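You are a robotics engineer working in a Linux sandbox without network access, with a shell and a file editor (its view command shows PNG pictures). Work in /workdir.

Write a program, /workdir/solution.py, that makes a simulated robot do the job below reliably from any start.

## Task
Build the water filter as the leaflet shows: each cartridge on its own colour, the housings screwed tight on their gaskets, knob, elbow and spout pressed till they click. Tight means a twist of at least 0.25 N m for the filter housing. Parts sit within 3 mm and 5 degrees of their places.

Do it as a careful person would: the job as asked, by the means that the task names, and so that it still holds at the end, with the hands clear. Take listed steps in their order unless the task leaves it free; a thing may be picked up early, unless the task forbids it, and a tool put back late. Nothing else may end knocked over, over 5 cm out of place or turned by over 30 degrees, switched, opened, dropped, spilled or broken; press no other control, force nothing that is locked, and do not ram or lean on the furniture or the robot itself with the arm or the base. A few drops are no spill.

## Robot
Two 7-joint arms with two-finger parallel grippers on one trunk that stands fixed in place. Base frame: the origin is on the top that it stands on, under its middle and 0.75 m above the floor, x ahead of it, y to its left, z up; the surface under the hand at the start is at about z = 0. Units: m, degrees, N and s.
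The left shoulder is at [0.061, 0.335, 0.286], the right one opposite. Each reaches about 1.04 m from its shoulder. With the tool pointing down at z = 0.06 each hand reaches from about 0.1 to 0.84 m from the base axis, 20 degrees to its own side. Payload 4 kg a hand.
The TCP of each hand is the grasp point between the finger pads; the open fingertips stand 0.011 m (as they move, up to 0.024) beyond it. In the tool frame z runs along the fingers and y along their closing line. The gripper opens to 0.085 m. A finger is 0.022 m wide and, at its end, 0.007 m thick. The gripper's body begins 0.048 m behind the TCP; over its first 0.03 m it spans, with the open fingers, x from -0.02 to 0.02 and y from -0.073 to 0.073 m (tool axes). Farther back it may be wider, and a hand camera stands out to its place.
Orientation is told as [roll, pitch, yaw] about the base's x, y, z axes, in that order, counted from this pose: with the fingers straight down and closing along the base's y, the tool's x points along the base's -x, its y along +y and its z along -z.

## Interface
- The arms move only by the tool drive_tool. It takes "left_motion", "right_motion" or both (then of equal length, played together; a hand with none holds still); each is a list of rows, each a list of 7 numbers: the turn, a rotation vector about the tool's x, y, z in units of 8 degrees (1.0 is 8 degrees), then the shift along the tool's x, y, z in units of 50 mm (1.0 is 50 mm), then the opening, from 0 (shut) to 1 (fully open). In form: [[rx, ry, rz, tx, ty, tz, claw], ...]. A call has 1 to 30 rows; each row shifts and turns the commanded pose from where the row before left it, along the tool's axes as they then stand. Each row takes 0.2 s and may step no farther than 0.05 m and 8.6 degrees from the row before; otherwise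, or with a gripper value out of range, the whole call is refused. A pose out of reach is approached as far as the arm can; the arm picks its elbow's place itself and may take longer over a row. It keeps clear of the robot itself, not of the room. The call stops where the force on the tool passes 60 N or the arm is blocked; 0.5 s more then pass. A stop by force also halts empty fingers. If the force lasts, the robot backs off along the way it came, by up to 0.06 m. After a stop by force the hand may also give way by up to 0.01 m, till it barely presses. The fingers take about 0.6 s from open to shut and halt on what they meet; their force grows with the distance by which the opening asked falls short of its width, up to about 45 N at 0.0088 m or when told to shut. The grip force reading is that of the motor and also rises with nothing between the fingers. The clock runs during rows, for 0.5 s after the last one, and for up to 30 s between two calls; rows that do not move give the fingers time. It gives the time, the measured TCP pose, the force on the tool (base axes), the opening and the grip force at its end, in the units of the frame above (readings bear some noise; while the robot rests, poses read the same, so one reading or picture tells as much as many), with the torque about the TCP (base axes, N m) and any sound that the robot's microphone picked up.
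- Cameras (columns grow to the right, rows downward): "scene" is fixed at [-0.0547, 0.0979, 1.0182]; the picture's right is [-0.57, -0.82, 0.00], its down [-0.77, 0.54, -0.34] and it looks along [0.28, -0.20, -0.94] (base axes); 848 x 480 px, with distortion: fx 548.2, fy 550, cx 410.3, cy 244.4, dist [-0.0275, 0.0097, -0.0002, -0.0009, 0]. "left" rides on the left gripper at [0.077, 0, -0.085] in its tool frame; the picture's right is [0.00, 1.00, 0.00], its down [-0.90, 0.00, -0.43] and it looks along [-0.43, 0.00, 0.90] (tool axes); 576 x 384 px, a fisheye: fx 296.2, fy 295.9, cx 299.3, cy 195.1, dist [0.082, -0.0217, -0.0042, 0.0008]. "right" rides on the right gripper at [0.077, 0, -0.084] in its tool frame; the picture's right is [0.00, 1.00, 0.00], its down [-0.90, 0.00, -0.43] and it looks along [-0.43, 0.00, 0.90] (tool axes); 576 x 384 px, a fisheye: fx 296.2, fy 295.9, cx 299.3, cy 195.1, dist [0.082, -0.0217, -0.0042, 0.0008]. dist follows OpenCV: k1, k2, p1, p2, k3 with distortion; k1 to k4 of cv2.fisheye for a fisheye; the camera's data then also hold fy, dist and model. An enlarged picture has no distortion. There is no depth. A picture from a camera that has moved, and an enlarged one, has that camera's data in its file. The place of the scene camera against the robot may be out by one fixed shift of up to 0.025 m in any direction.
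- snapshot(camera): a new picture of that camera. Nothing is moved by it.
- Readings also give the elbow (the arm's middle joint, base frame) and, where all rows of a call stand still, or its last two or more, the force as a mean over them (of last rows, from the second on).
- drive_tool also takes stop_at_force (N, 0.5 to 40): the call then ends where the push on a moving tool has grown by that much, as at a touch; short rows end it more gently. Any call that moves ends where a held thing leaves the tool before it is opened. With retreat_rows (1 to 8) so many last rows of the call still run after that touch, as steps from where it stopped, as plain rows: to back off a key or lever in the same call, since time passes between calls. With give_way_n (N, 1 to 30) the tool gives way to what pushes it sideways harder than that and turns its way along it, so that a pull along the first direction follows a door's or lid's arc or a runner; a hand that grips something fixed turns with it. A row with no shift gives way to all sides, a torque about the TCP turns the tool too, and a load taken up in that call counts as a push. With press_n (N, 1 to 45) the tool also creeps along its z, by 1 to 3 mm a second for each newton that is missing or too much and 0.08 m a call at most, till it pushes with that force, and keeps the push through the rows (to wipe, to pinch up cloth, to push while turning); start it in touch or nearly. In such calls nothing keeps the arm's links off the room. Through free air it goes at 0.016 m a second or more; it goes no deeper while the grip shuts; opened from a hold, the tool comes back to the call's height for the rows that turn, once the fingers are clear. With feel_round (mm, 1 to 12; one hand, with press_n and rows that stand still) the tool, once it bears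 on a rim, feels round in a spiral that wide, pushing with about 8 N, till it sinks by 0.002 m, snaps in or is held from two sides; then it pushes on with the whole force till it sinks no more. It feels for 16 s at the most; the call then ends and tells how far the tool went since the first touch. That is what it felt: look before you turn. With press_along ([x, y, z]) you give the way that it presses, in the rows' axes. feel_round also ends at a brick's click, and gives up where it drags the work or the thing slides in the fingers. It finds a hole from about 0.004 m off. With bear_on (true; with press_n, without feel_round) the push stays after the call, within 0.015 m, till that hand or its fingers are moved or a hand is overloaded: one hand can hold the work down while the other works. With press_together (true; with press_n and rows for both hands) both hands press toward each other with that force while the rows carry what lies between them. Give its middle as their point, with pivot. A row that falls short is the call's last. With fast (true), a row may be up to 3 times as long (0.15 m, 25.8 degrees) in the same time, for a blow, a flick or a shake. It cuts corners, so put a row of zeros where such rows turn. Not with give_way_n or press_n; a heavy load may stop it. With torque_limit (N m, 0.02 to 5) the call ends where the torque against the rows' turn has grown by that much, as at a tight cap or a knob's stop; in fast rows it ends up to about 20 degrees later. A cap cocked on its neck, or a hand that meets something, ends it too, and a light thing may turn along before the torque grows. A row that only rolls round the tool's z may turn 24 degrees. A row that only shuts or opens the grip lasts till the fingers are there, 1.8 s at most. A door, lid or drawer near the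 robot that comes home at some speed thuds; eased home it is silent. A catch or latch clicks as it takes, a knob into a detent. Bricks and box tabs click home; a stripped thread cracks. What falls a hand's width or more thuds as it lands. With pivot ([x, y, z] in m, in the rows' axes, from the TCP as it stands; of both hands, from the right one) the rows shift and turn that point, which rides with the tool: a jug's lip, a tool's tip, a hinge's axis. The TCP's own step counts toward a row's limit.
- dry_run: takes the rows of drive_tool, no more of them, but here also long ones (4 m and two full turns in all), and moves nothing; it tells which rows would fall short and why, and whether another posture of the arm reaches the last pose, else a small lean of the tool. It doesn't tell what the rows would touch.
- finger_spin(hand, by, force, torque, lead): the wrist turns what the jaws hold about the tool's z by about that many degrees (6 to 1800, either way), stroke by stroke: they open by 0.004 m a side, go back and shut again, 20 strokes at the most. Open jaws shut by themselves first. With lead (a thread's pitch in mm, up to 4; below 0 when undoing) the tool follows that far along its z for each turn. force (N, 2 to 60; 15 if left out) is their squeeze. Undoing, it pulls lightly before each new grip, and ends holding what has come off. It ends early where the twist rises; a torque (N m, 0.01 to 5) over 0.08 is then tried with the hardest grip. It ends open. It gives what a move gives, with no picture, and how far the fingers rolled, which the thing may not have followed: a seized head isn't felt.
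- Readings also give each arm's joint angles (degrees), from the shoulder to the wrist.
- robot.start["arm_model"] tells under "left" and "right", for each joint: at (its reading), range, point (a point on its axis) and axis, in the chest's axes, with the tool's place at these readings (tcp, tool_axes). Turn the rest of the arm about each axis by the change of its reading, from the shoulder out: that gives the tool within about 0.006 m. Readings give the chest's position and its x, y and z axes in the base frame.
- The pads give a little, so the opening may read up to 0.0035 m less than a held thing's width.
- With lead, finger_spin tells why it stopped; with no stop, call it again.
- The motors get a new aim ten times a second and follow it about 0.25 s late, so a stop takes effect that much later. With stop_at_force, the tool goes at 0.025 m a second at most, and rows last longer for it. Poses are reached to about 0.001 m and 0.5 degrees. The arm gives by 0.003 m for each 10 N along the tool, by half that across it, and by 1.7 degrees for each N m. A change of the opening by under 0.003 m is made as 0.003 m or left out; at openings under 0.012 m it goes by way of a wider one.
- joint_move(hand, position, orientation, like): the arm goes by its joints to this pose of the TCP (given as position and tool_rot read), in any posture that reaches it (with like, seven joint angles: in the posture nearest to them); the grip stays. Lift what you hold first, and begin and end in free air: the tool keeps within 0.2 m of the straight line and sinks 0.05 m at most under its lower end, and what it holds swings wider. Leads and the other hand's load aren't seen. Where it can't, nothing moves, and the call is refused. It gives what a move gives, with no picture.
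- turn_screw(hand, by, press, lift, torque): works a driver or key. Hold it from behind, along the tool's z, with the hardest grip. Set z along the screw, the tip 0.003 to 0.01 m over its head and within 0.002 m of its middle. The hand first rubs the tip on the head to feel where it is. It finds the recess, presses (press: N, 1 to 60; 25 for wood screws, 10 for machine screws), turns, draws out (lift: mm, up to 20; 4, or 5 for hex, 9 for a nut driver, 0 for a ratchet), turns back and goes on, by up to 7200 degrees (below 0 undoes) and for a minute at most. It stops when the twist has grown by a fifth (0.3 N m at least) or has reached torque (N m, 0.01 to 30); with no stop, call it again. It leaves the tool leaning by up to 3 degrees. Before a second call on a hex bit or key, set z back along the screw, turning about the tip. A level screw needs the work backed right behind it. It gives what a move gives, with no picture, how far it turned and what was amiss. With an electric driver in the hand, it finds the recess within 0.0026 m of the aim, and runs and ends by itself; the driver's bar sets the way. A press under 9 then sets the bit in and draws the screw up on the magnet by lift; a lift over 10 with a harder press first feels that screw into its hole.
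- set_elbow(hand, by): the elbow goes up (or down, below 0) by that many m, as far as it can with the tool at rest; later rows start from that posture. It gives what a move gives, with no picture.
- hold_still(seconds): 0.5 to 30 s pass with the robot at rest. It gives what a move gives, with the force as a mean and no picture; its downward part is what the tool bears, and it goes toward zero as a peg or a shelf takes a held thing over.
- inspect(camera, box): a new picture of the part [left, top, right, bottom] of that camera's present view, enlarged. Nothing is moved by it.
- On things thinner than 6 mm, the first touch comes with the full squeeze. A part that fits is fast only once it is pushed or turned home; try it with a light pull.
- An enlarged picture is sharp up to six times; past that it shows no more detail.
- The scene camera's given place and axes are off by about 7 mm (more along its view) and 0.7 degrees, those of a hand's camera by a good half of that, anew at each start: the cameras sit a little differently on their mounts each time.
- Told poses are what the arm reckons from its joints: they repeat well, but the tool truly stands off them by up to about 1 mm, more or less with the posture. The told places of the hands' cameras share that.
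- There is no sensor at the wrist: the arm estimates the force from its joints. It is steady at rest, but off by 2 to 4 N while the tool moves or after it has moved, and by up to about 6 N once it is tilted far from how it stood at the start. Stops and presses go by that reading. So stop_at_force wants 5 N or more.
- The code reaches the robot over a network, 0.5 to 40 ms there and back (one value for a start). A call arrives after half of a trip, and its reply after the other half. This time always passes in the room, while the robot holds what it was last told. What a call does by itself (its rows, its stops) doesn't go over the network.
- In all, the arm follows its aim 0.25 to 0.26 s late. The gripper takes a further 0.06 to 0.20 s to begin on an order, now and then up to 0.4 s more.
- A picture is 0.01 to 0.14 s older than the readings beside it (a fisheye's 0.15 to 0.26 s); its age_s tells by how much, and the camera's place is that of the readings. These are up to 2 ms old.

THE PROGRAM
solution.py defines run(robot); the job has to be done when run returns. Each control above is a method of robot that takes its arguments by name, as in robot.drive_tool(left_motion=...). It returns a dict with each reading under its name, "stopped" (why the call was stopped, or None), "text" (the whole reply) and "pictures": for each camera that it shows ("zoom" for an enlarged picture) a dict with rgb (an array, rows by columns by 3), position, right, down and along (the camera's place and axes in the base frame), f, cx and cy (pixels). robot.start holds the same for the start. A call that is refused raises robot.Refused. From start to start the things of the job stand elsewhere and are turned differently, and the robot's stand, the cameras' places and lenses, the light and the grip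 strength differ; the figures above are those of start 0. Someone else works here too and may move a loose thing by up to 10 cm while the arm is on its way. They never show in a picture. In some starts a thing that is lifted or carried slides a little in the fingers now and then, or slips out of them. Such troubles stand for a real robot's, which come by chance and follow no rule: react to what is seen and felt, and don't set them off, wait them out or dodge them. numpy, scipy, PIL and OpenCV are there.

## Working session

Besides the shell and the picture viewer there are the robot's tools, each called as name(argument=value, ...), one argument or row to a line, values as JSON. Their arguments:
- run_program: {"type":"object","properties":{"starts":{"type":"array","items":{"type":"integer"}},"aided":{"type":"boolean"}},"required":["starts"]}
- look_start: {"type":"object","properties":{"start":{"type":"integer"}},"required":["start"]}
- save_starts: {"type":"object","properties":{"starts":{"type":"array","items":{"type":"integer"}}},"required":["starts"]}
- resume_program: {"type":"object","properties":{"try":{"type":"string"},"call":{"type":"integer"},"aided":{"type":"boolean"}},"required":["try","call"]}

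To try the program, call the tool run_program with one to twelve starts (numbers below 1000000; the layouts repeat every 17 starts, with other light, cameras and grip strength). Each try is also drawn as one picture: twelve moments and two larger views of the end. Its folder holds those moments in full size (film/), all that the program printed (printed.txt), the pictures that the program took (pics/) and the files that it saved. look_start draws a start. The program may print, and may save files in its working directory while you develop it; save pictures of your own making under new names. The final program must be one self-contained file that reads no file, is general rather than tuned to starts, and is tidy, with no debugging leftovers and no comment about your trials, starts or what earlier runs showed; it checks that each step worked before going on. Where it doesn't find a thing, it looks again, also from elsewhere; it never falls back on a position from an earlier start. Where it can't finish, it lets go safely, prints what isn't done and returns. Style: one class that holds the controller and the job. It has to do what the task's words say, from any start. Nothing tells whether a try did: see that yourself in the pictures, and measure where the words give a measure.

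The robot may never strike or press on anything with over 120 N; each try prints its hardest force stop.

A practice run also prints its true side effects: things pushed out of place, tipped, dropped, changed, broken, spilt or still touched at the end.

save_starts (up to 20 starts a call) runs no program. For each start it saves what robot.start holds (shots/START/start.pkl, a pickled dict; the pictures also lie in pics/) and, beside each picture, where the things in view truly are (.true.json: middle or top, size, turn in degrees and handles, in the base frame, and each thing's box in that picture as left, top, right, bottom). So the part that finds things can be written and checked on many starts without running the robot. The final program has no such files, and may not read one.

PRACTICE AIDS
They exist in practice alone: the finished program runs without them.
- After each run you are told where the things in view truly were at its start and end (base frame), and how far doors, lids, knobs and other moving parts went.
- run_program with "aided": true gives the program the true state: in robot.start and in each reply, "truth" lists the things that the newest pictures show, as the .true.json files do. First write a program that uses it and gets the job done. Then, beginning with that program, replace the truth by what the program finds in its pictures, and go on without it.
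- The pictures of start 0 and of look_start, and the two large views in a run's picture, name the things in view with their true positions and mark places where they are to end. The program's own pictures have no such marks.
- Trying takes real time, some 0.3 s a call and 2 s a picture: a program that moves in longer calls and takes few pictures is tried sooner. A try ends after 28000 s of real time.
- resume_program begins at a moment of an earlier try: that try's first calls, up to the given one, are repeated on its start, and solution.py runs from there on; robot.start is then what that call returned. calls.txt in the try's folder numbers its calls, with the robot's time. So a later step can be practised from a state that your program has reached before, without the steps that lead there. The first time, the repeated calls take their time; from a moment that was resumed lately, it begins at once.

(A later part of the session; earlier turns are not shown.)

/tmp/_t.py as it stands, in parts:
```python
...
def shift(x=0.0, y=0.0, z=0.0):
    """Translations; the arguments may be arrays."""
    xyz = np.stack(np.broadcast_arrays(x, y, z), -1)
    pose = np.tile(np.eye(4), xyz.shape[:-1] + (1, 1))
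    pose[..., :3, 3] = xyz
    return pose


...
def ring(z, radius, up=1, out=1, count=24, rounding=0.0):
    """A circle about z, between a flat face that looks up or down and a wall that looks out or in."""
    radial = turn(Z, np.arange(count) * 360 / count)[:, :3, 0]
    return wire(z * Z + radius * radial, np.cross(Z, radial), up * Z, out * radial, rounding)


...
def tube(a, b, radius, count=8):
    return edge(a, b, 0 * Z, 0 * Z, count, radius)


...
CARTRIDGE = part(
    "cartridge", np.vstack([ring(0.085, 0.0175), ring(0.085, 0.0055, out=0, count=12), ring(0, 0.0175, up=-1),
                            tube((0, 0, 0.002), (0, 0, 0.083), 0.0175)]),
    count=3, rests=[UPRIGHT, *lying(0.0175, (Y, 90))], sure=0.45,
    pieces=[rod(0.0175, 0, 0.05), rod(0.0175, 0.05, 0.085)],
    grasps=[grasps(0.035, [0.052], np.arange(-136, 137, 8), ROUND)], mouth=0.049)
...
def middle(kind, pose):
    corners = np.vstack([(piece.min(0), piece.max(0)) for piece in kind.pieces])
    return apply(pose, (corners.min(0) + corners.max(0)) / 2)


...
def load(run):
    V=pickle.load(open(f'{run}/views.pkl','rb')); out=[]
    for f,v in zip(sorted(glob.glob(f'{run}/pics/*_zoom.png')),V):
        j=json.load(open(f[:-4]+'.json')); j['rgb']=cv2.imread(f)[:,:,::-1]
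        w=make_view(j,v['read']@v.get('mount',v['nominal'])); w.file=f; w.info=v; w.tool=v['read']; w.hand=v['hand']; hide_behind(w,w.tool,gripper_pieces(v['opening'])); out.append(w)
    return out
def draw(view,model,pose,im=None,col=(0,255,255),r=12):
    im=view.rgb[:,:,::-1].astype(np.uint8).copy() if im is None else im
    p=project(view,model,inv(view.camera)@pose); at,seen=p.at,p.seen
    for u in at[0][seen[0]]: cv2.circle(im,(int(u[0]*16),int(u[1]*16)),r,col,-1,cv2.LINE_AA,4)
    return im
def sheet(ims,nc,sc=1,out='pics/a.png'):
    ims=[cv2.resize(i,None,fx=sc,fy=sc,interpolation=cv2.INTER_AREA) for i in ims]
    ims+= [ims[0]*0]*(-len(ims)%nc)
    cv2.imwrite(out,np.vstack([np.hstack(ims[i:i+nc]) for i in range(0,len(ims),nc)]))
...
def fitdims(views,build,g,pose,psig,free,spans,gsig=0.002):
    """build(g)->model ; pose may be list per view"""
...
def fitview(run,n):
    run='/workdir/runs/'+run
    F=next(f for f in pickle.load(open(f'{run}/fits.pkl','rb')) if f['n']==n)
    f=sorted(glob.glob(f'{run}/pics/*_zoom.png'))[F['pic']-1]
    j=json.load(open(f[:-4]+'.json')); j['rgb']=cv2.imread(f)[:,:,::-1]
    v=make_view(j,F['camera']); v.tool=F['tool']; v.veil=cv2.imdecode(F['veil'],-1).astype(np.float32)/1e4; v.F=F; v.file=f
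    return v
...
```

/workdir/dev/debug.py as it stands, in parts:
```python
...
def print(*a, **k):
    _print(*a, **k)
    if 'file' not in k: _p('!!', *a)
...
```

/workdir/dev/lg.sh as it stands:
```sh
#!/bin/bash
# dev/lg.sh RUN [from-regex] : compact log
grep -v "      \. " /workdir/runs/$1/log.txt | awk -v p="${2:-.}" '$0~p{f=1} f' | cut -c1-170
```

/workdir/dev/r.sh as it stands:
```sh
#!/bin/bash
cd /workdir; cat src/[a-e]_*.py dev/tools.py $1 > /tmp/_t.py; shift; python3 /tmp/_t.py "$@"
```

```bash
cd /workdir && dev/lg.sh 017_start3 "INSTALL cartridge" | head -60; grep calibrated runs/017_start*/log.txt | cut -c1-140
```

```text
 332.0 INSTALL cartridge
 332.0   plan cartridge right cost 0.0 tilt 0 w 0.035 [0.2469 0.1554 0.0464] lean 0 
 352.8    follow cartridge #51 0.71 True d (3.9 -1.0 2.8|-1.8 1.0 -0.1)
 357.2    follow cartridge #52 0.59 True d (-0.3 -0.4 -1.3|-1.0 0.6 -0.0)
 361.3   insert
 367.4    load #53 0.54 #54 0.54 d (-0.5 0.4 0.6|-0.2 0.1 0.0)
 367.4    follow base #55 0.75 True d (-0.4 -0.7 0.2|0.1 0.0 0.1)
 372.3    load #56 0.49 #57 0.49 d (-0.1 -0.0 0.0|0.0 -0.1 -0.0)
 372.3    follow base #58 0.58 True d (-0.2 -0.1 -0.2|-0.0 -0.0 -0.1)
 397.4    follow base #59 0.65 True d (0.1 -0.1 0.1|-0.0 -0.0 0.1)
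 397.4    examine #60 0.66 (0.2 -0.4 32.1|-1.5 0.5 40.7) lean 1.5 False
 397.4 INSTALL cartridge
 397.4   plan cartridge right cost 0.3 tilt 0 w 0.035 [0.2472 0.2394 0.0464] lean 0 
 404.4    follow cartridge #61 0.75 True d (1.0 0.5 3.1|-0.6 -0.0 0.0)
 408.8    follow cartridge #62 0.67 True d (0.0 -0.2 -1.0|-0.2 -0.0 0.0)
 414.2   insert
 420.9    load #63 0.47 #64 0.43 d (0.7 0.2 0.0|-0.1 0.3 0.0)
 420.9    follow base #65 0.75 True d (-0.2 0.5 -0.3|0.0 0.0 0.0)
 425.9    load #66 0.49 #67 0.49 d (-0.1 0.0 -0.0|0.0 -0.0 -0.0)
 425.9    follow base #68 0.52 True d (-0.2 -0.4 -0.5|-0.0 0.0 -0.2)
 435.4    follow base #69 0.60 True d (0.1 0.3 0.3|0.0 0.0 0.1)
 435.4    examine #70 0.70 (0.2 -0.1 33.5|-0.8 0.6 -65.0) lean 0.9 False
 435.4 !! cartridge: the cartridge doesn't sit right
 435.4   plan cartridge right cost 0.0 tilt 0 w 0.035 [ 0.3523 -0.1621  0.0749] lean 0 
 439.9    follow cartridge #71 0.70 True d (0.4 -0.1 0.8|0.3 0.0 -0.0)
 443.6    follow cartridge #72 0.59 True d (1.1 -0.1 -0.8|-0.1 -0.9 -0.0)
 449.2   insert
 453.2    load #73 0.50 #74 0.50 d (-0.8 -0.2 0.5|0.2 -0.1 -0.0)
 453.2    follow base #75 0.73 True d (0.2 -0.0 -0.0|-0.0 -0.0 -0.0)
 458.1    load #76 0.54 #77 0.54 d (-0.1 0.1 -0.1|-0.0 -0.1 -0.0)
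 458.1    follow base #78 0.55 True d (-0.2 0.1 -0.2|-0.0 0.0 -0.1)
 467.8    follow base #79 0.60 True d (0.2 -0.1 0.3|0.0 -0.0 0.2)
 467.8    examine #80 0.67 (0.2 -0.4 33.1|-1.1 0.7 -50.2) lean 1.3 False
 467.8 !! cartridge: the cartridge doesn't sit right
 467.8   plan cartridge right cost 0.0 tilt 1 w 0.035 [ 0.3526 -0.1623  0.0746] lean 1 
 472.0    follow cartridge #81 0.69 True d (0.7 0.1 0.9|0.1 -0.3 -0.0)
 476.4    follow cartridge #82 0.61 True d (-0.1 -0.2 -1.2|0.1 -0.4 -0.0)
 482.2   insert
 484.8    load #83 0.52 #84 0.52 d (0.0 0.1 0.2|-0.0 0.1 0.0)
 484.8    follow base #85 0.69 True d (-0.2 0.0 -0.0|-0.0 -0.0 -0.0)
 488.2    load #86 0.50 #87 0.50 d (-0.1 0.2 -0.0|-0.1 -0.0 0.0)
 488.2    follow base #88 0.56 True d (-0.0 -0.2 -0.1|-0.0 0.0 -0.1)
 498.0    follow base #89 0.62 True d (-0.1 0.1 0.1|0.0 0.0 0.1)
 498.0    examine #90 0.69 (0.1 -0.0 33.4|-0.7 0.6 -50.0) lean 0.9 False
 498.0 !! cartridge: the cartridge doesn't sit right
 498.0   plan cartridge right cost 0.0 tilt 0 w 0.035 [ 0.3521 -0.162   0.075 ] lean 0 
 502.3    follow cartridge #91 0.62 True d (0.4 -0.2 0.6|0.1 0.0 -0.0)
 507.4    follow cartridge #92 0.59 True d (0.9 -0.4 -0.9|-0.4 -0.7 0.0)
 511.5   insert
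 515.3    load #93 0.45 #94 0.45 d (-0.6 -0.4 0.3|0.4 -0.1 0.0)
 515.3    follow base #95 0.69 True d (0.1 0.1 0.0|0.0 0.0 0.0)
 518.8    load #96 0.50 #97 0.50 d (-0.1 0.1 -0.0|-0.1 -0.0 -0.0)
 518.8    follow base #98 0.50 True d (0.4 -0.1 -0.2|-0.0 0.0 -0.1)
 528.5    follow base #99 0.64 True d (-0.1 -0.2 0.3|-0.0 -0.0 0.1)
 528.5    examine #100 0.71 (0.0 0.2 33.3|-0.6 0.5 -40.1) lean 0.8 False
 528.5 !! cartridge: the cartridge doesn't sit right
 528.5   plan cartridge right cost 0.0 tilt 0 w 0.035 [ 0.3523 -0.1619  0.075 ] lean 0 
 532.5    follow cartridge #101 0.67 True d (0.3 0.4 0.7|0.0 0.1 -0.0)
 538.3    follow cartridge #102 0.58 True d (0.3 -0.4 -1.4|-0.0 -0.3 0.0)
 542.6   insert
runs/017_start3/log.txt:  39.8 calibrated left (-2.0 0.3 1.1|0.1 -0.5 0.1) base (369.1 -139.2 -0.3|0.0 -0.0 -36.4) [[0.6, -0.69, 1.09], [0.1
runs/017_start3/log.txt:  76.5 calibrated right (5.3 1.1 -5.8|0.3 0.3 0.1) base (368.6 -139.2 -0.7|0.0 0.0 -36.3) [[0.62, -0.57, 1.14], [0.2
runs/017_start4/log.txt:  40.2 calibrated left (-8.6 -2.0 -3.6|-0.0 -0.3 -0.4) base (338.0 -200.9 -0.3|-0.0 -0.0 49.4) [[0.68, -0.83, 1.07],
runs/017_start4/log.txt:  76.7 calibrated right (-0.4 4.2 -3.9|0.3 -0.0 -0.3) base (337.9 -200.6 -0.7|-0.1 0.0 49.6) [[0.6, -0.77, 1.09], [0
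runs/017_start7/log.txt:  40.6 calibrated left (0.5 -1.7 0.5|0.1 -0.1 0.1) base (382.8 -154.7 -0.8|0.0 0.0 -91.5) [[0.63, -0.8, 1.12], [0.19
runs/017_start7/log.txt:  78.4 calibrated right (2.5 -2.3 -4.3|0.2 0.1 -0.1) base (382.7 -154.6 -1.0|-0.1 -0.1 -91.2) [[0.67, -0.65, 1.12], 
```

```bash
cd /workdir && cat > dev/t4.py <<'E'
ims=[]
for n in (51,52,53,56,60,70):
    v=fitview('017_start3',n); p=v.F['pose']
    im=v.rgb[:,:,::-1].astype(np.uint8).copy()
    im=np.clip((im/255.)**0.6*255,0,255).astype(np.uint8)
    ims.append(im)
sheet(ims,3,0.95)
E
dev/r.sh dev/t4.py
```

```text
(no output)
```

View /workdir/pics/a.png

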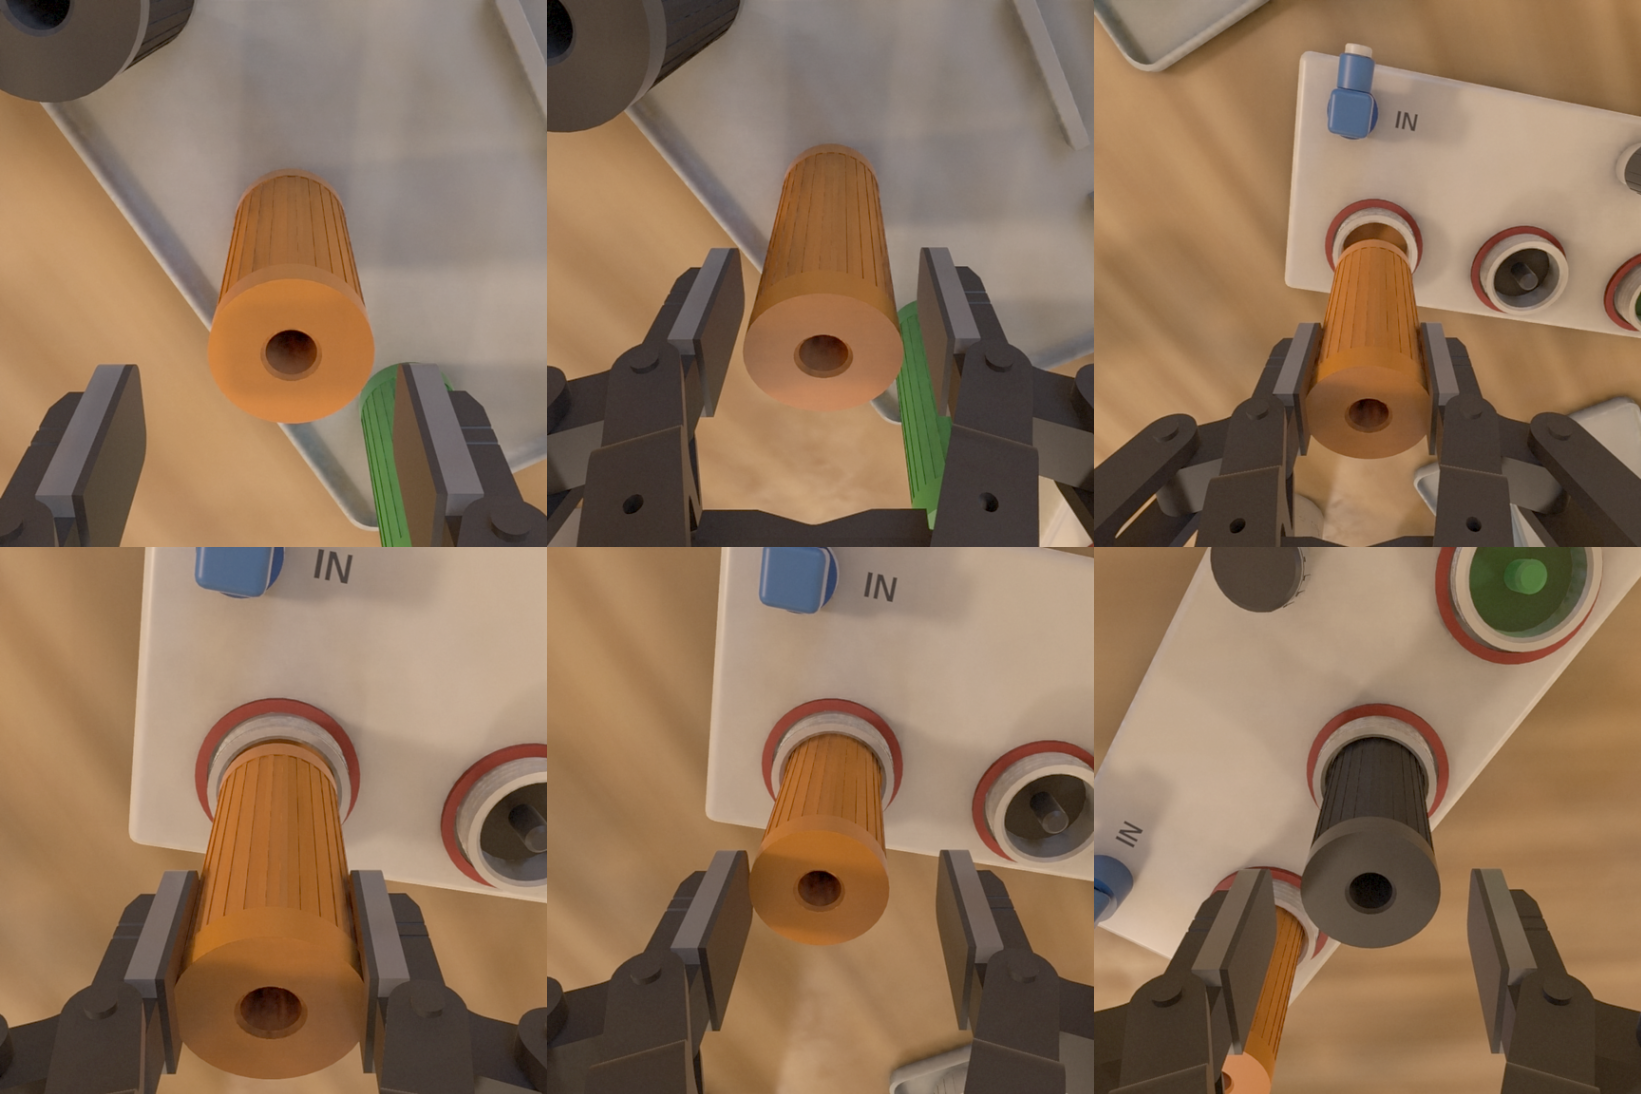

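```bash
cd /workdir && grep -h cartridge runs/017_start3/*.txt | grep -v "follow\|INSTALL\|plan\|found\|!!" | cut -c1-260 | head -12; ls runs/017_start3 | grep -v fit; python3 - <<'E'
import json
for o in json.load(open('/workdir/shots/3/pics/000_scene.true.json'))['things']:
    if 'cartr' in o['name'] or 'spout' in o['name'] or 'hous' in o['name']: print(o)
E
cat > dev/t4.py <<'E'
def build(g):
    m=[ring(g['top'],g['r']),ring(g['top'],g['h1'],out=0,count=16),ring(g['c2'],g['r'],up=0),tube((0,0,.008),(0,0,.077),g['rb'])]
    if FOOT: m+=[ring(0,g['r'],up=-1),ring(g['c1'],g['r'],up=0)]
    return np.vstack(m)
g=dict(top=0.085,r=0.0175,h1=0.0063,c2=0.079,c1=0.005,rb=0.017)
ims=[]
for ns,z,FOOT in [((51,),.0035,1),((52,),.0035,1),((61,),.0035,1),((62,),.0035,1),((51,52),.0035,1),((61,62),.0035,1),((60,),.0295,0),((70,71,72),.0295,0)]:
    vs=[fitview('017_start3',n) for n in ns]; p=vs[-1].F['pose']; p=shift(*(middle(CARTRIDGE,p)[:2]),z)
    m,p=fitdims(vs,build,g,p,[.002,.002,0,.002,.002,0],['r','h1','c2','rb']+['c1']*FOOT,np.geomspace(.0012,.0003,8),0.001)
    ims.append(draw(vs[-1],m,p))
sheet([ims[i][120:470,130:450] for i in (0,1,2,3,6,7)],3,1.6)
E
dev/r.sh dev/t4.py
```

```text
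cartridge: the cartridge doesn't sit right
cartridge: the cartridge doesn't sit right
cartridge: the cartridge doesn't sit right
cartridge: the cartridge doesn't sit right
cartridge: the cartridge doesn't sit right
cartridge: the cartridge doesn't sit right
cartridge: the cartridge doesn't sit right
cartridge: the cartridge doesn't sit right
cartridge: the cartridge doesn't sit right
cartridge: the cartridge doesn't sit right
cartridge: the cartridge doesn't sit right
cartridge: the cartridge doesn't sit right
calls.txt
film
film.png
log.txt
pics
printed.txt
solution.py
{'name': 'housing gasket', 'centre': [0.347, 0.071, 0.014], 'size': [0.057, 0.057, 0.003], 'yaw': 0.0, 'tilt': 0, 'foot_top_z': [0.012, 0.015], 'box': [276, 302, 300, 326]}
{'name': 'sediment cartridge', 'centre': [0.247, 0.155, 0.047], 'size': [0.035, 0.035, 0.085], 'yaw': 0.0, 'tilt': 0, 'foot_top_z': [0.004, 0.089], 'box': [279, 361, 305, 382]}
{'name': 'housing gasket', 'centre': [0.347, 0.155, 0.014], 'size': [0.057, 0.057, 0.003], 'yaw': 0.0, 'tilt': 0, 'foot_top_z': [0.012, 0.015], 'box': [251, 330, 277, 354]}
{'name': 'carbon cartridge', 'centre': [0.247, 0.239, 0.047], 'size': [0.035, 0.035, 0.085], 'yaw': 0.0, 'tilt': 0, 'foot_top_z': [0.004, 0.089], 'box': [252, 391, 281, 414]}
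{'name': 'housing gasket', 'centre': [0.347, 0.239, 0.014], 'size': [0.057, 0.057, 0.003], 'yaw': 0.0, 'tilt': 0, 'foot_top_z': [0.012, 0.015], 'box': [227, 359, 252, 384]}
{'name': 'mineral cartridge', 'centre': [0.247, 0.071, 0.047], 'size': [0.035, 0.035, 0.085], 'yaw': 0.0, 'tilt': 0, 'foot_top_z': [0.004, 0.089], 'box': [305, 332, 328, 350]}
{'name': 'filter housing', 'centre': [0.253, -0.369, 0.054], 'size': [0.056, 0.056, 0.1], 'yaw': 180.0, 'tilt': 0, 'foot_top_z': [0.004, 0.104], 'box': [421, 174, 448, 209]}
{'name': 'filter housing', 'centre': [0.161, -0.473, 0.028], 'size': [0.056, 0.056, 0.1], 'yaw': 92.0, 'tilt': 90, 'foot_top_z': [0.0, 0.056], 'box': [468, 169, 500, 208]}
{'name': 'filter housing', 'centre': [0.253, -0.541, 0.054], 'size': [0.056, 0.056, 0.1], 'yaw': 180.0, 'tilt': 0, 'foot_top_z': [0.004, 0.104], 'box': [462, 121, 489, 159]}
{'name': 'swivel spout', 'centre': [0.355, -0.536, 0.073], 'size': [0.019, 0.065, 0.141], 'yaw': -180.0, 'tilt': 3, 'foot_top_z': [0.001, 0.145], 'box': [432, 93, 454, 134]}
{'name': 'filter housing tray', 'centre': [0.305, -0.455, 0.011], 'size': [0.2, 0.26, 0.021], 'yaw': 180.0, 'tilt': 0, 'foot_top_z': [0.0, 0.021], 'box': [377, 103, 486, 221]}
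share 0.83 pose [-0.47 -0.56 -0.  ] [-0.05 -0.01  0.  ] {'r': 18.09, 'h1': 5.84, 'c2': 77.07, 'rb': 17.25, 'c1': 6.65}
share 0.84 pose [-0.38 -0.28 -0.  ] [-0.05  0.02  0.  ] {'r': 18.15, 'h1': 6.62, 'c2': 79.34, 'rb': 16.95, 'c1': 7.15}
share 0.85 pose [ 0.28 -1.87  0.  ] [-0.04  0.01  0.  ] {'r': 18.05, 'h1': 5.68, 'c2': 76.97, 'rb': 17.78, 'c1': 6.8}
share 0.88 pose [ 0.23 -2.02  0.  ] [-0.04  0.02  0.  ] {'r': 18.12, 'h1': 5.99, 'c2': 76.98, 'rb': 17.77, 'c1': 7.1}
share 0.89 pose [-0.33 -0.16  0.  ] [-0.02  0.03 -0.  ] {'r': 18.13, 'h1': 6.68, 'c2': 77.0, 'rb': 16.96, 'c1': 7.42}
share 0.81 pose [ 0.27 -1.75  0.  ] [-0.08  0.   -0.  ] {'r': 18.05, 'h1': 5.64, 'c2': 77.28, 'rb': 17.78, 'c1': 7.4}
share 0.91 pose [-0.29 -0.16  0.  ] [-0.02 -0.04  0.  ] {'r': 18.09, 'h1': 6.71, 'c2': 77.03, 'rb': 16.71}
share 0.82 pose [-2.82  0.41  0.  ] [-0.01  0.    0.  ] {'r': 18.11, 'h1': 5.68, 'c2': 76.98, 'rb': 17.8}
```

View /workdir/pics/a.png

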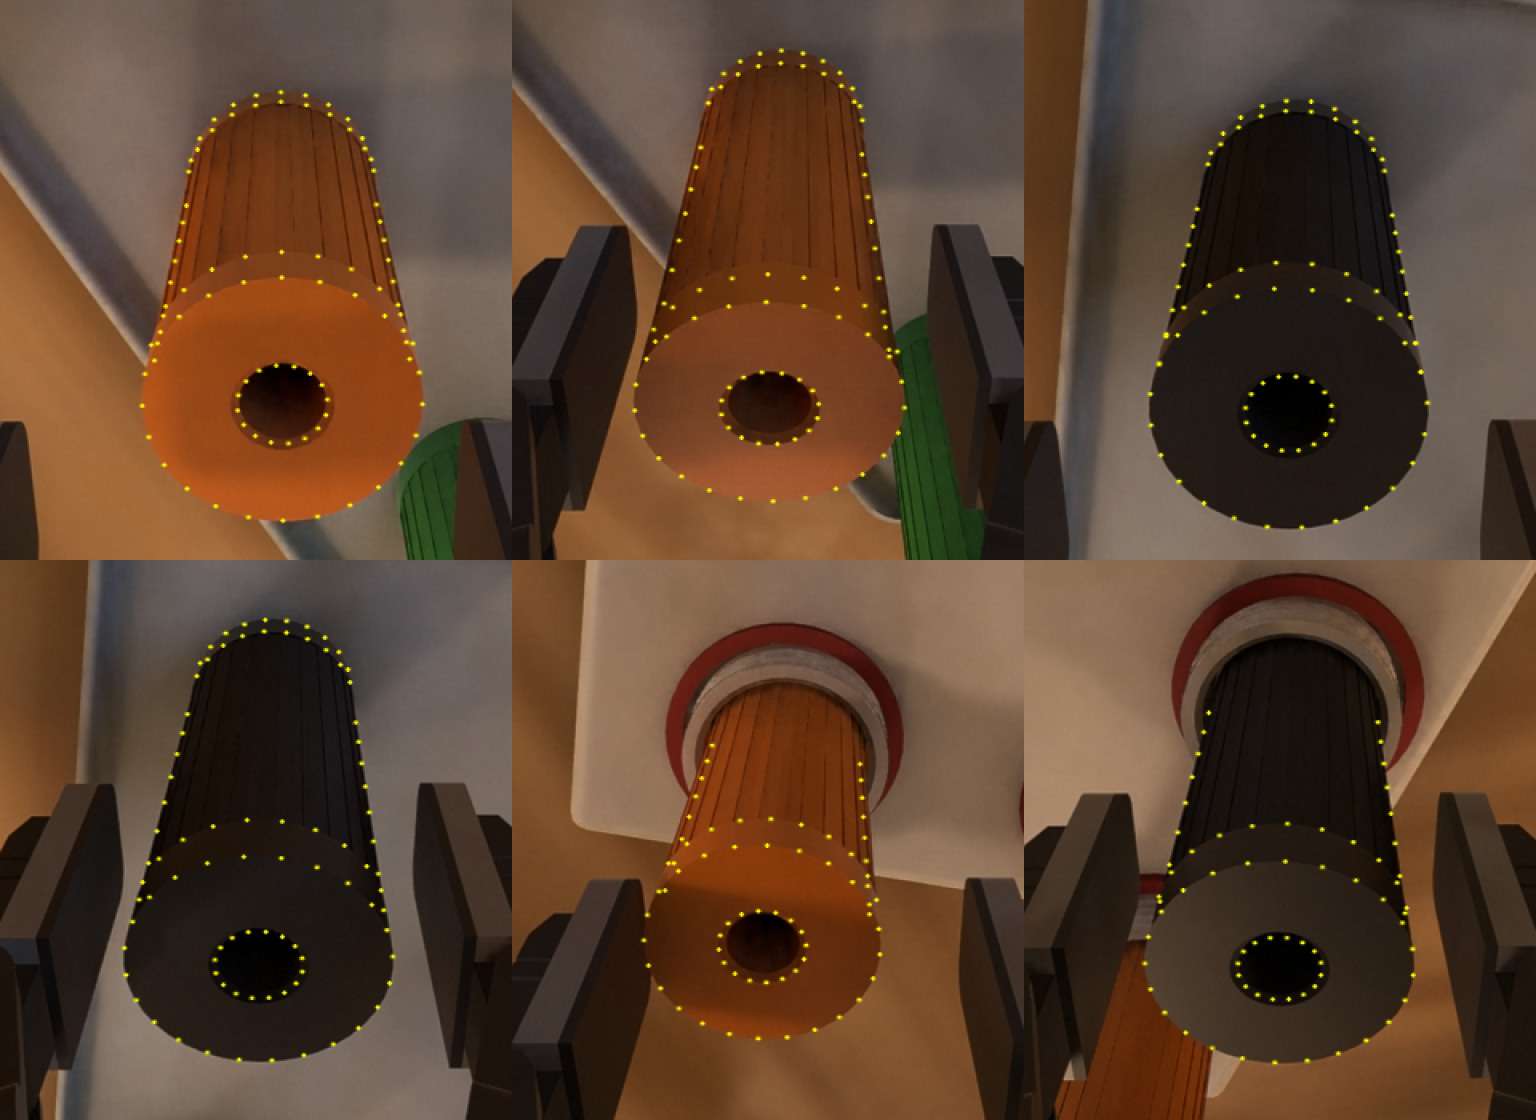

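```bash
cd /workdir && for r in 017_start7 017_start3 015_start3; do grep -n -A40 "  insert" runs/$r/log.txt | grep -v "settled\|follow\|load" | awk '/INSTALL gasket/{exit} {print}' | grep -B1 -A0 "stop\|snap\|press" | cut -c1-210 | head -14; echo; done
```

```text
62- 139.6       . d r 1 [436.0, -39.3, 103.4] F [-0.7, 0.8, 0.6] T -0.03 w 0.0348 q [-3, 32] 
64- 142.9       . d r 24 [435.8, -39.1, 94.8] F [-1.0, 1.3, 1.0] T -0.12 w 0.0348 q [-3, 31] 7 stopped in row 14 (right hand): the force on the tool changed by as much as was asked; the commanded pose now 
65- 148.7       . d r 2 [434.5, -41.5, 80.9] F [0.4, -1.1, 1.5] T 0.03 w 0.0348 q [-2, 30] 10 4 stopped in row 2 (right hand): it sank and bears again, or is held from two sides; the commanded pose is now t the
--
74- 156.8       . d r 2 [435.4, -41.4, 79.7] F [-4.3, -4.6, 26.1] T 0.05 w 0.0348 q [-2, 30] 
75- 157.7       . d r 2 [435.6, -39.7, 78.6] F [-4.4, -2.2, 25.8] T 0.07 w 0.0352 q [-2, 30]  heard: snap
--
77- 159.1       . d r 1 [435.5, -39.8, 78.7] F [0.4, 1.5, 6.3] T 0.15 w 0.0348 q [-2, 30] 
78- 159.1    press True
--
107- 187.2       . d r 5 [425.5, -198.0, 96.0] F [0.7, 2.4, 0.5] T 0.06 w 0.0255 q [0, 20] 8 
111- 191.7       . d r 23 [425.3, -197.5, 86.5] F [1.0, 0.9, 0.2] T -0.03 w 0.0255 q [0, 20] 7 stopped in row 13 (right hand): the force on the tool changed by as much as was asked; the commanded pose now 
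--
124- 203.4       . d r 2 [425.9, -197.4, 78.0] F [-4.3, -0.8, 21.3] T -0.1 w 0.0255 q [0, 20] 

58- 136.7       . d r 5 [303.9, -29.1, 101.2] F [-3.3, 1.5, -1.1] T 0.19 w 0.0351 q [0, 46] 8 
62- 141.1       . d r 25 [304.2, -28.8, 92.2] F [-0.7, 2.4, 1.3] T 0.06 w 0.0351 q [1, 46] 7 stopped in row 13 (right hand): the force on the tool changed by as much as was asked; the commanded pose now 
63- 148.9       . d r 2 [307.5, -31.3, 78.4] F [-1.5, 2.7, 0.8] T 0.1 w 0.0348 q [1, 45] 10 4 stopped in row 2 (right hand): it sank and bears again, or is held from two sides; the commanded pose is now t the r
--
72- 157.1       . d r 2 [307.3, -30.6, 76.5] F [-4.9, -0.2, 26.7] T 0.07 w 0.0348 q [1, 45] 
73- 158.0       . d r 2 [306.2, -30.3, 75.2] F [-10.0, -0.5, 28.1] T 0.05 w 0.0348 q [1, 44]  heard: snap
--
75- 159.4       . d r 1 [306.2, -30.4, 75.2] F [-8.3, 2.4, 2.7] T 0.05 w 0.0348 q [1, 44] 
76- 159.4    press True
--
104- 187.9       . d r 5 [430.4, -128.7, 97.4] F [-1.5, 1.3, -0.2] T 0.23 w 0.0261 q [-1, 26] 8 
108- 192.7       . d r 23 [430.5, -128.5, 87.6] F [-1.1, 1.2, 0.3] T 0.27 w 0.0261 q [-1, 26] 7 stopped in row 15 (right hand): the force on the tool changed by as much as was asked; the commanded pose now 
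--
124- 207.2       . d r 2 [430.3, -129.2, 75.3] F [-6.3, -1.3, 22.0] T 0.3 w 0.0261 q [-1, 26] 

59- 137.1       . d r 1 [305.5, -29.4, 101.6] F [-0.7, 2.1, -0.4] T 0.18 w 0.0357 q [0, 52] 
61- 140.0       . d r 24 [304.8, -29.6, 92.9] F [-3.2, 2.9, 0.9] T 0.28 w 0.0357 q [0, 51] 7 stopped in row 12 (right hand): the force on the tool changed by as much as was asked; the commanded pose now 
62- 152.3       . d r 2 [306.6, -31.5, 81.6] F [-1.8, 0.1, 2.7] T 0.25 w 0.0351 q [0, 49] 10 4 stopped in row 2 (right hand): it sank and bears again, or is held from two sides; the commanded pose is now t the 
--
73- 162.3       . d r 2 [306.3, -30.5, 76.9] F [-6.2, -0.9, 29.0] T 0.18 w 0.0351 q [0, 48] 
74- 163.2       . d r 2 [305.4, -30.3, 76.2] F [-9.6, -2.0, 29.9] T 0.27 w 0.0348 q [1, 47]  heard: snap
--
76- 164.6       . d r 1 [305.5, -30.4, 76.2] F [-6.9, 2.0, 4.1] T 0.24 w 0.0348 q [0, 48] 
77- 164.6    press True
--
107- 194.6       . d r 5 [430.0, -130.6, 95.5] F [-3.9, 0.8, -1.2] T 0.23 w 0.0255 q [0, -9] 8 
111- 201.2       . d r 23 [429.7, -131.0, 75.1] F [-2.2, 2.9, 1.9] T 0.32 w 0.0255 q [0, -9] 7 stopped in row 23 (right hand): the force on the tool changed by as much as was asked; the commanded pose now 
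--
121- 210.2       . d r 2 [430.3, -130.8, 74.5] F [-11.8, -1.3, 29.7] T 0.35 w 0.0255 q [0, -9] 
```

```bash
cd /workdir && grep -h -o "10 4 stopped.*" runs/*/log.txt | cut -c1-400 | sed 's/[0-9.]\+/N/g' | sort | uniq -c; grep -rh -i "feel\|spiral" runs/*/printed.txt | sed 's/[0-9.]\+/N/g' | cut -c1-420 | sort | uniq -c | sort -rn | head -8; grep -h "feel_round" runs/0*/calls.txt | head -3 | cut -c1-400
```

```text
      2 N N stopped in row N (right hand): it sank and bears again, or is held from two sides; the commanded pose is now t the right tool went since the first touch: [-N, -N, -N]
      3 N N stopped in row N (right hand): it sank and bears again, or is held from two sides; the commanded pose is now t the right tool went since the first touch: [N, -N, -N]
```

```bash
cd /workdir && sed -n 104,130p runs/017_start7/log.txt | cut -c1-150; sed -n 106,128p runs/017_start3/log.txt | cut -c1-120
```

```text
 185.0       . d r 1 [424.3, -197.8, 116.8] F [-0.3, 2.9, -1.3] T -0.04 w 0.0255 q [0, 20] 
 185.7       . d r 1 [425.5, -197.5, 118.5] F [0.5, 1.1, -1.2] T -0.07 w 0.0255 q [0, 20] 
 185.7       . settled (0.2 0.3 -0.5|0.1 -0.1 0.2)
 187.2       . d r 5 [425.5, -198.0, 96.0] F [0.7, 2.4, 0.5] T 0.06 w 0.0255 q [0, 20] 8 
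 188.2    load #16 0.63 #17 0.63 d (-0.0 -0.0 0.2|0.5 0.3 -0.1)
 188.2    follow base #18 0.64 True d (0.5 -0.2 0.0|0.1 0.0 -0.1)
 188.2       . settled (-0.1 0.4 -0.2|0.5 0.2 0.0)
 191.7       . d r 23 [425.3, -197.5, 86.5] F [1.0, 0.9, 0.2] T -0.03 w 0.0255 q [0, 20] 7 stopped in row 13 (right hand): the force on the tool chang
 192.6       . d r 2 [425.6, -197.5, 86.7] F [0.8, 0.6, 3.4] T -0.03 w 0.0255 q [0, 20] 
 193.5       . d r 2 [425.6, -197.6, 86.6] F [0.1, 0.2, 7.7] T -0.03 w 0.0255 q [0, 20] 
 194.4       . d r 2 [425.7, -197.6, 86.6] F [-0.2, 0.2, 9.4] T -0.03 w 0.0255 q [0, 20] 
 195.3       . d r 2 [425.9, -197.5, 86.2] F [-0.5, 0.3, 12.3] T -0.03 w 0.0255 q [0, 20] 
 196.2       . d r 2 [426.1, -197.3, 86.0] F [-1.3, 0.0, 14.2] T -0.03 w 0.0255 q [0, 20] 
 197.1       . d r 2 [426.0, -197.3, 78.3] F [-0.1, 1.3, 2.0] T -0.09 w 0.0255 q [0, 20] 
 198.0       . d r 2 [426.0, -197.3, 78.2] F [0.2, 1.0, 3.2] T -0.09 w 0.0255 q [0, 20] 
 198.9       . d r 2 [425.9, -197.3, 78.2] F [-1.0, 0.5, 7.8] T -0.09 w 0.0255 q [0, 20] 
 199.8       . d r 2 [425.9, -197.3, 78.2] F [-1.5, 0.4, 9.9] T -0.1 w 0.0255 q [0, 20] 
 200.7       . d r 2 [425.9, -197.3, 78.2] F [-2.0, 0.1, 12.3] T -0.09 w 0.0255 q [0, 20] 
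 201.6       . d r 2 [425.9, -197.3, 78.1] F [-3.2, -0.3, 16.8] T -0.1 w 0.0255 q [0, 20] 
 202.5       . d r 2 [425.9, -197.4, 78.1] F [-3.8, -0.5, 19.1] T -0.1 w 0.0255 q [0, 20] 
 203.4       . d r 2 [425.9, -197.4, 78.0] F [-4.3, -0.8, 21.3] T -0.1 w 0.0255 q [0, 20] 
 204.3       . d r 2 [424.9, -198.0, 72.9] F [-4.4, -2.2, 13.7] T -0.2 w 0.0255 q [0, 20]  heard: snap
 205.0       . d r 1 [424.9, -198.0, 72.9] F [-2.1, -1.2, 5.7] T -0.19 w 0.0255 q [0, 19] 
 205.0    press True
 206.7       . d r 3 [424.9, -198.0, 72.8] F [0.4, 0.7, 0.2] T 0.04 w 0.0403 q [0, 19] 
 207.8       . d r 3 [425.3, -196.9, 100.6] F [-0.7, 1.5, -1.2] T 0.0 w 0.0403 q [0, 20] 
 208.8    follow base #19 0.62 True d (-0.3 0.2 -0.1|-0.0 0.0 -0.0)
 188.9    follow base #18 0.67 True d (-0.1 0.2 -0.1|-0.0 0.0 -0.1)
 188.9       . settled (-0.0 0.0 -0.1|0.2 -0.1 0.1)
 192.7       . d r 23 [430.5, -128.5, 87.6] F [-1.1, 1.2, 0.3] T 0.27 w 0.0261 q [-1, 26] 7 stopped in row 15 (right han
 193.6       . d r 2 [430.6, -128.5, 87.6] F [-1.3, 0.9, 3.0] T 0.27 w 0.0261 q [-1, 26] 
 194.5       . d r 2 [430.6, -128.5, 87.6] F [-2.3, 0.4, 7.1] T 0.27 w 0.0261 q [-1, 26] 
 195.4       . d r 2 [430.6, -128.5, 87.6] F [-2.6, 0.2, 9.3] T 0.26 w 0.0261 q [-1, 26] 
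 196.3       . d r 2 [430.6, -128.5, 87.6] F [-3.2, -0.2, 11.6] T 0.25 w 0.0261 q [-1, 26] 
 197.2       . d r 2 [430.6, -128.5, 87.5] F [-4.0, -0.7, 15.6] T 0.25 w 0.0261 q [-1, 26] 
 198.1       . d r 2 [430.7, -128.4, 87.4] F [-4.5, -0.8, 17.6] T 0.25 w 0.0261 q [-1, 26] 
 199.0       . d r 2 [430.5, -128.8, 78.8] F [-0.5, 1.0, 2.7] T 0.29 w 0.0261 q [-1, 26] 
 199.9       . d r 2 [430.5, -128.8, 78.7] F [-1.0, 0.9, 5.6] T 0.29 w 0.0261 q [-1, 26] 
 200.8       . d r 2 [430.5, -128.8, 78.7] F [-1.7, 0.4, 8.0] T 0.29 w 0.0261 q [-1, 26] 
 201.8       . d r 2 [430.5, -128.8, 78.6] F [-2.7, -0.2, 12.3] T 0.29 w 0.0261 q [-1, 26] 
 202.7       . d r 2 [430.5, -128.8, 78.6] F [-3.2, -0.5, 14.4] T 0.28 w 0.0261 q [-1, 26] 
 203.6       . d r 2 [430.5, -128.8, 78.5] F [-4.2, -1.2, 18.8] T 0.27 w 0.0261 q [-1, 26] 
 204.5       . d r 2 [430.3, -129.1, 75.6] F [-4.9, -0.7, 15.0] T 0.26 w 0.0261 q [-1, 26] 
 205.4       . d r 2 [430.3, -129.1, 75.4] F [-5.3, -0.6, 17.6] T 0.28 w 0.0261 q [-1, 26] 
 206.3       . d r 2 [430.3, -129.1, 75.3] F [-5.9, -0.9, 20.1] T 0.27 w 0.0261 q [-1, 26] 
 207.2       . d r 2 [430.3, -129.2, 75.3] F [-6.3, -1.3, 22.0] T 0.3 w 0.0261 q [-1, 26] 
 208.1       . d r 2 [430.0, -129.4, 74.4] F [-8.7, -2.2, 25.4] T 0.29 w 0.0261 q [-1, 26]  heard: snap
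 208.8       . d r 1 [430.0, -129.4, 74.4] F [-4.3, 0.2, 9.8] T 0.28 w 0.0261 q [-1, 26] 
 209.5       . d r 1 [430.0, -129.4, 74.4] F [-2.9, 1.1, 3.6] T 0.26 w 0.0261 q [-1, 26] 
 209.5    press True
```

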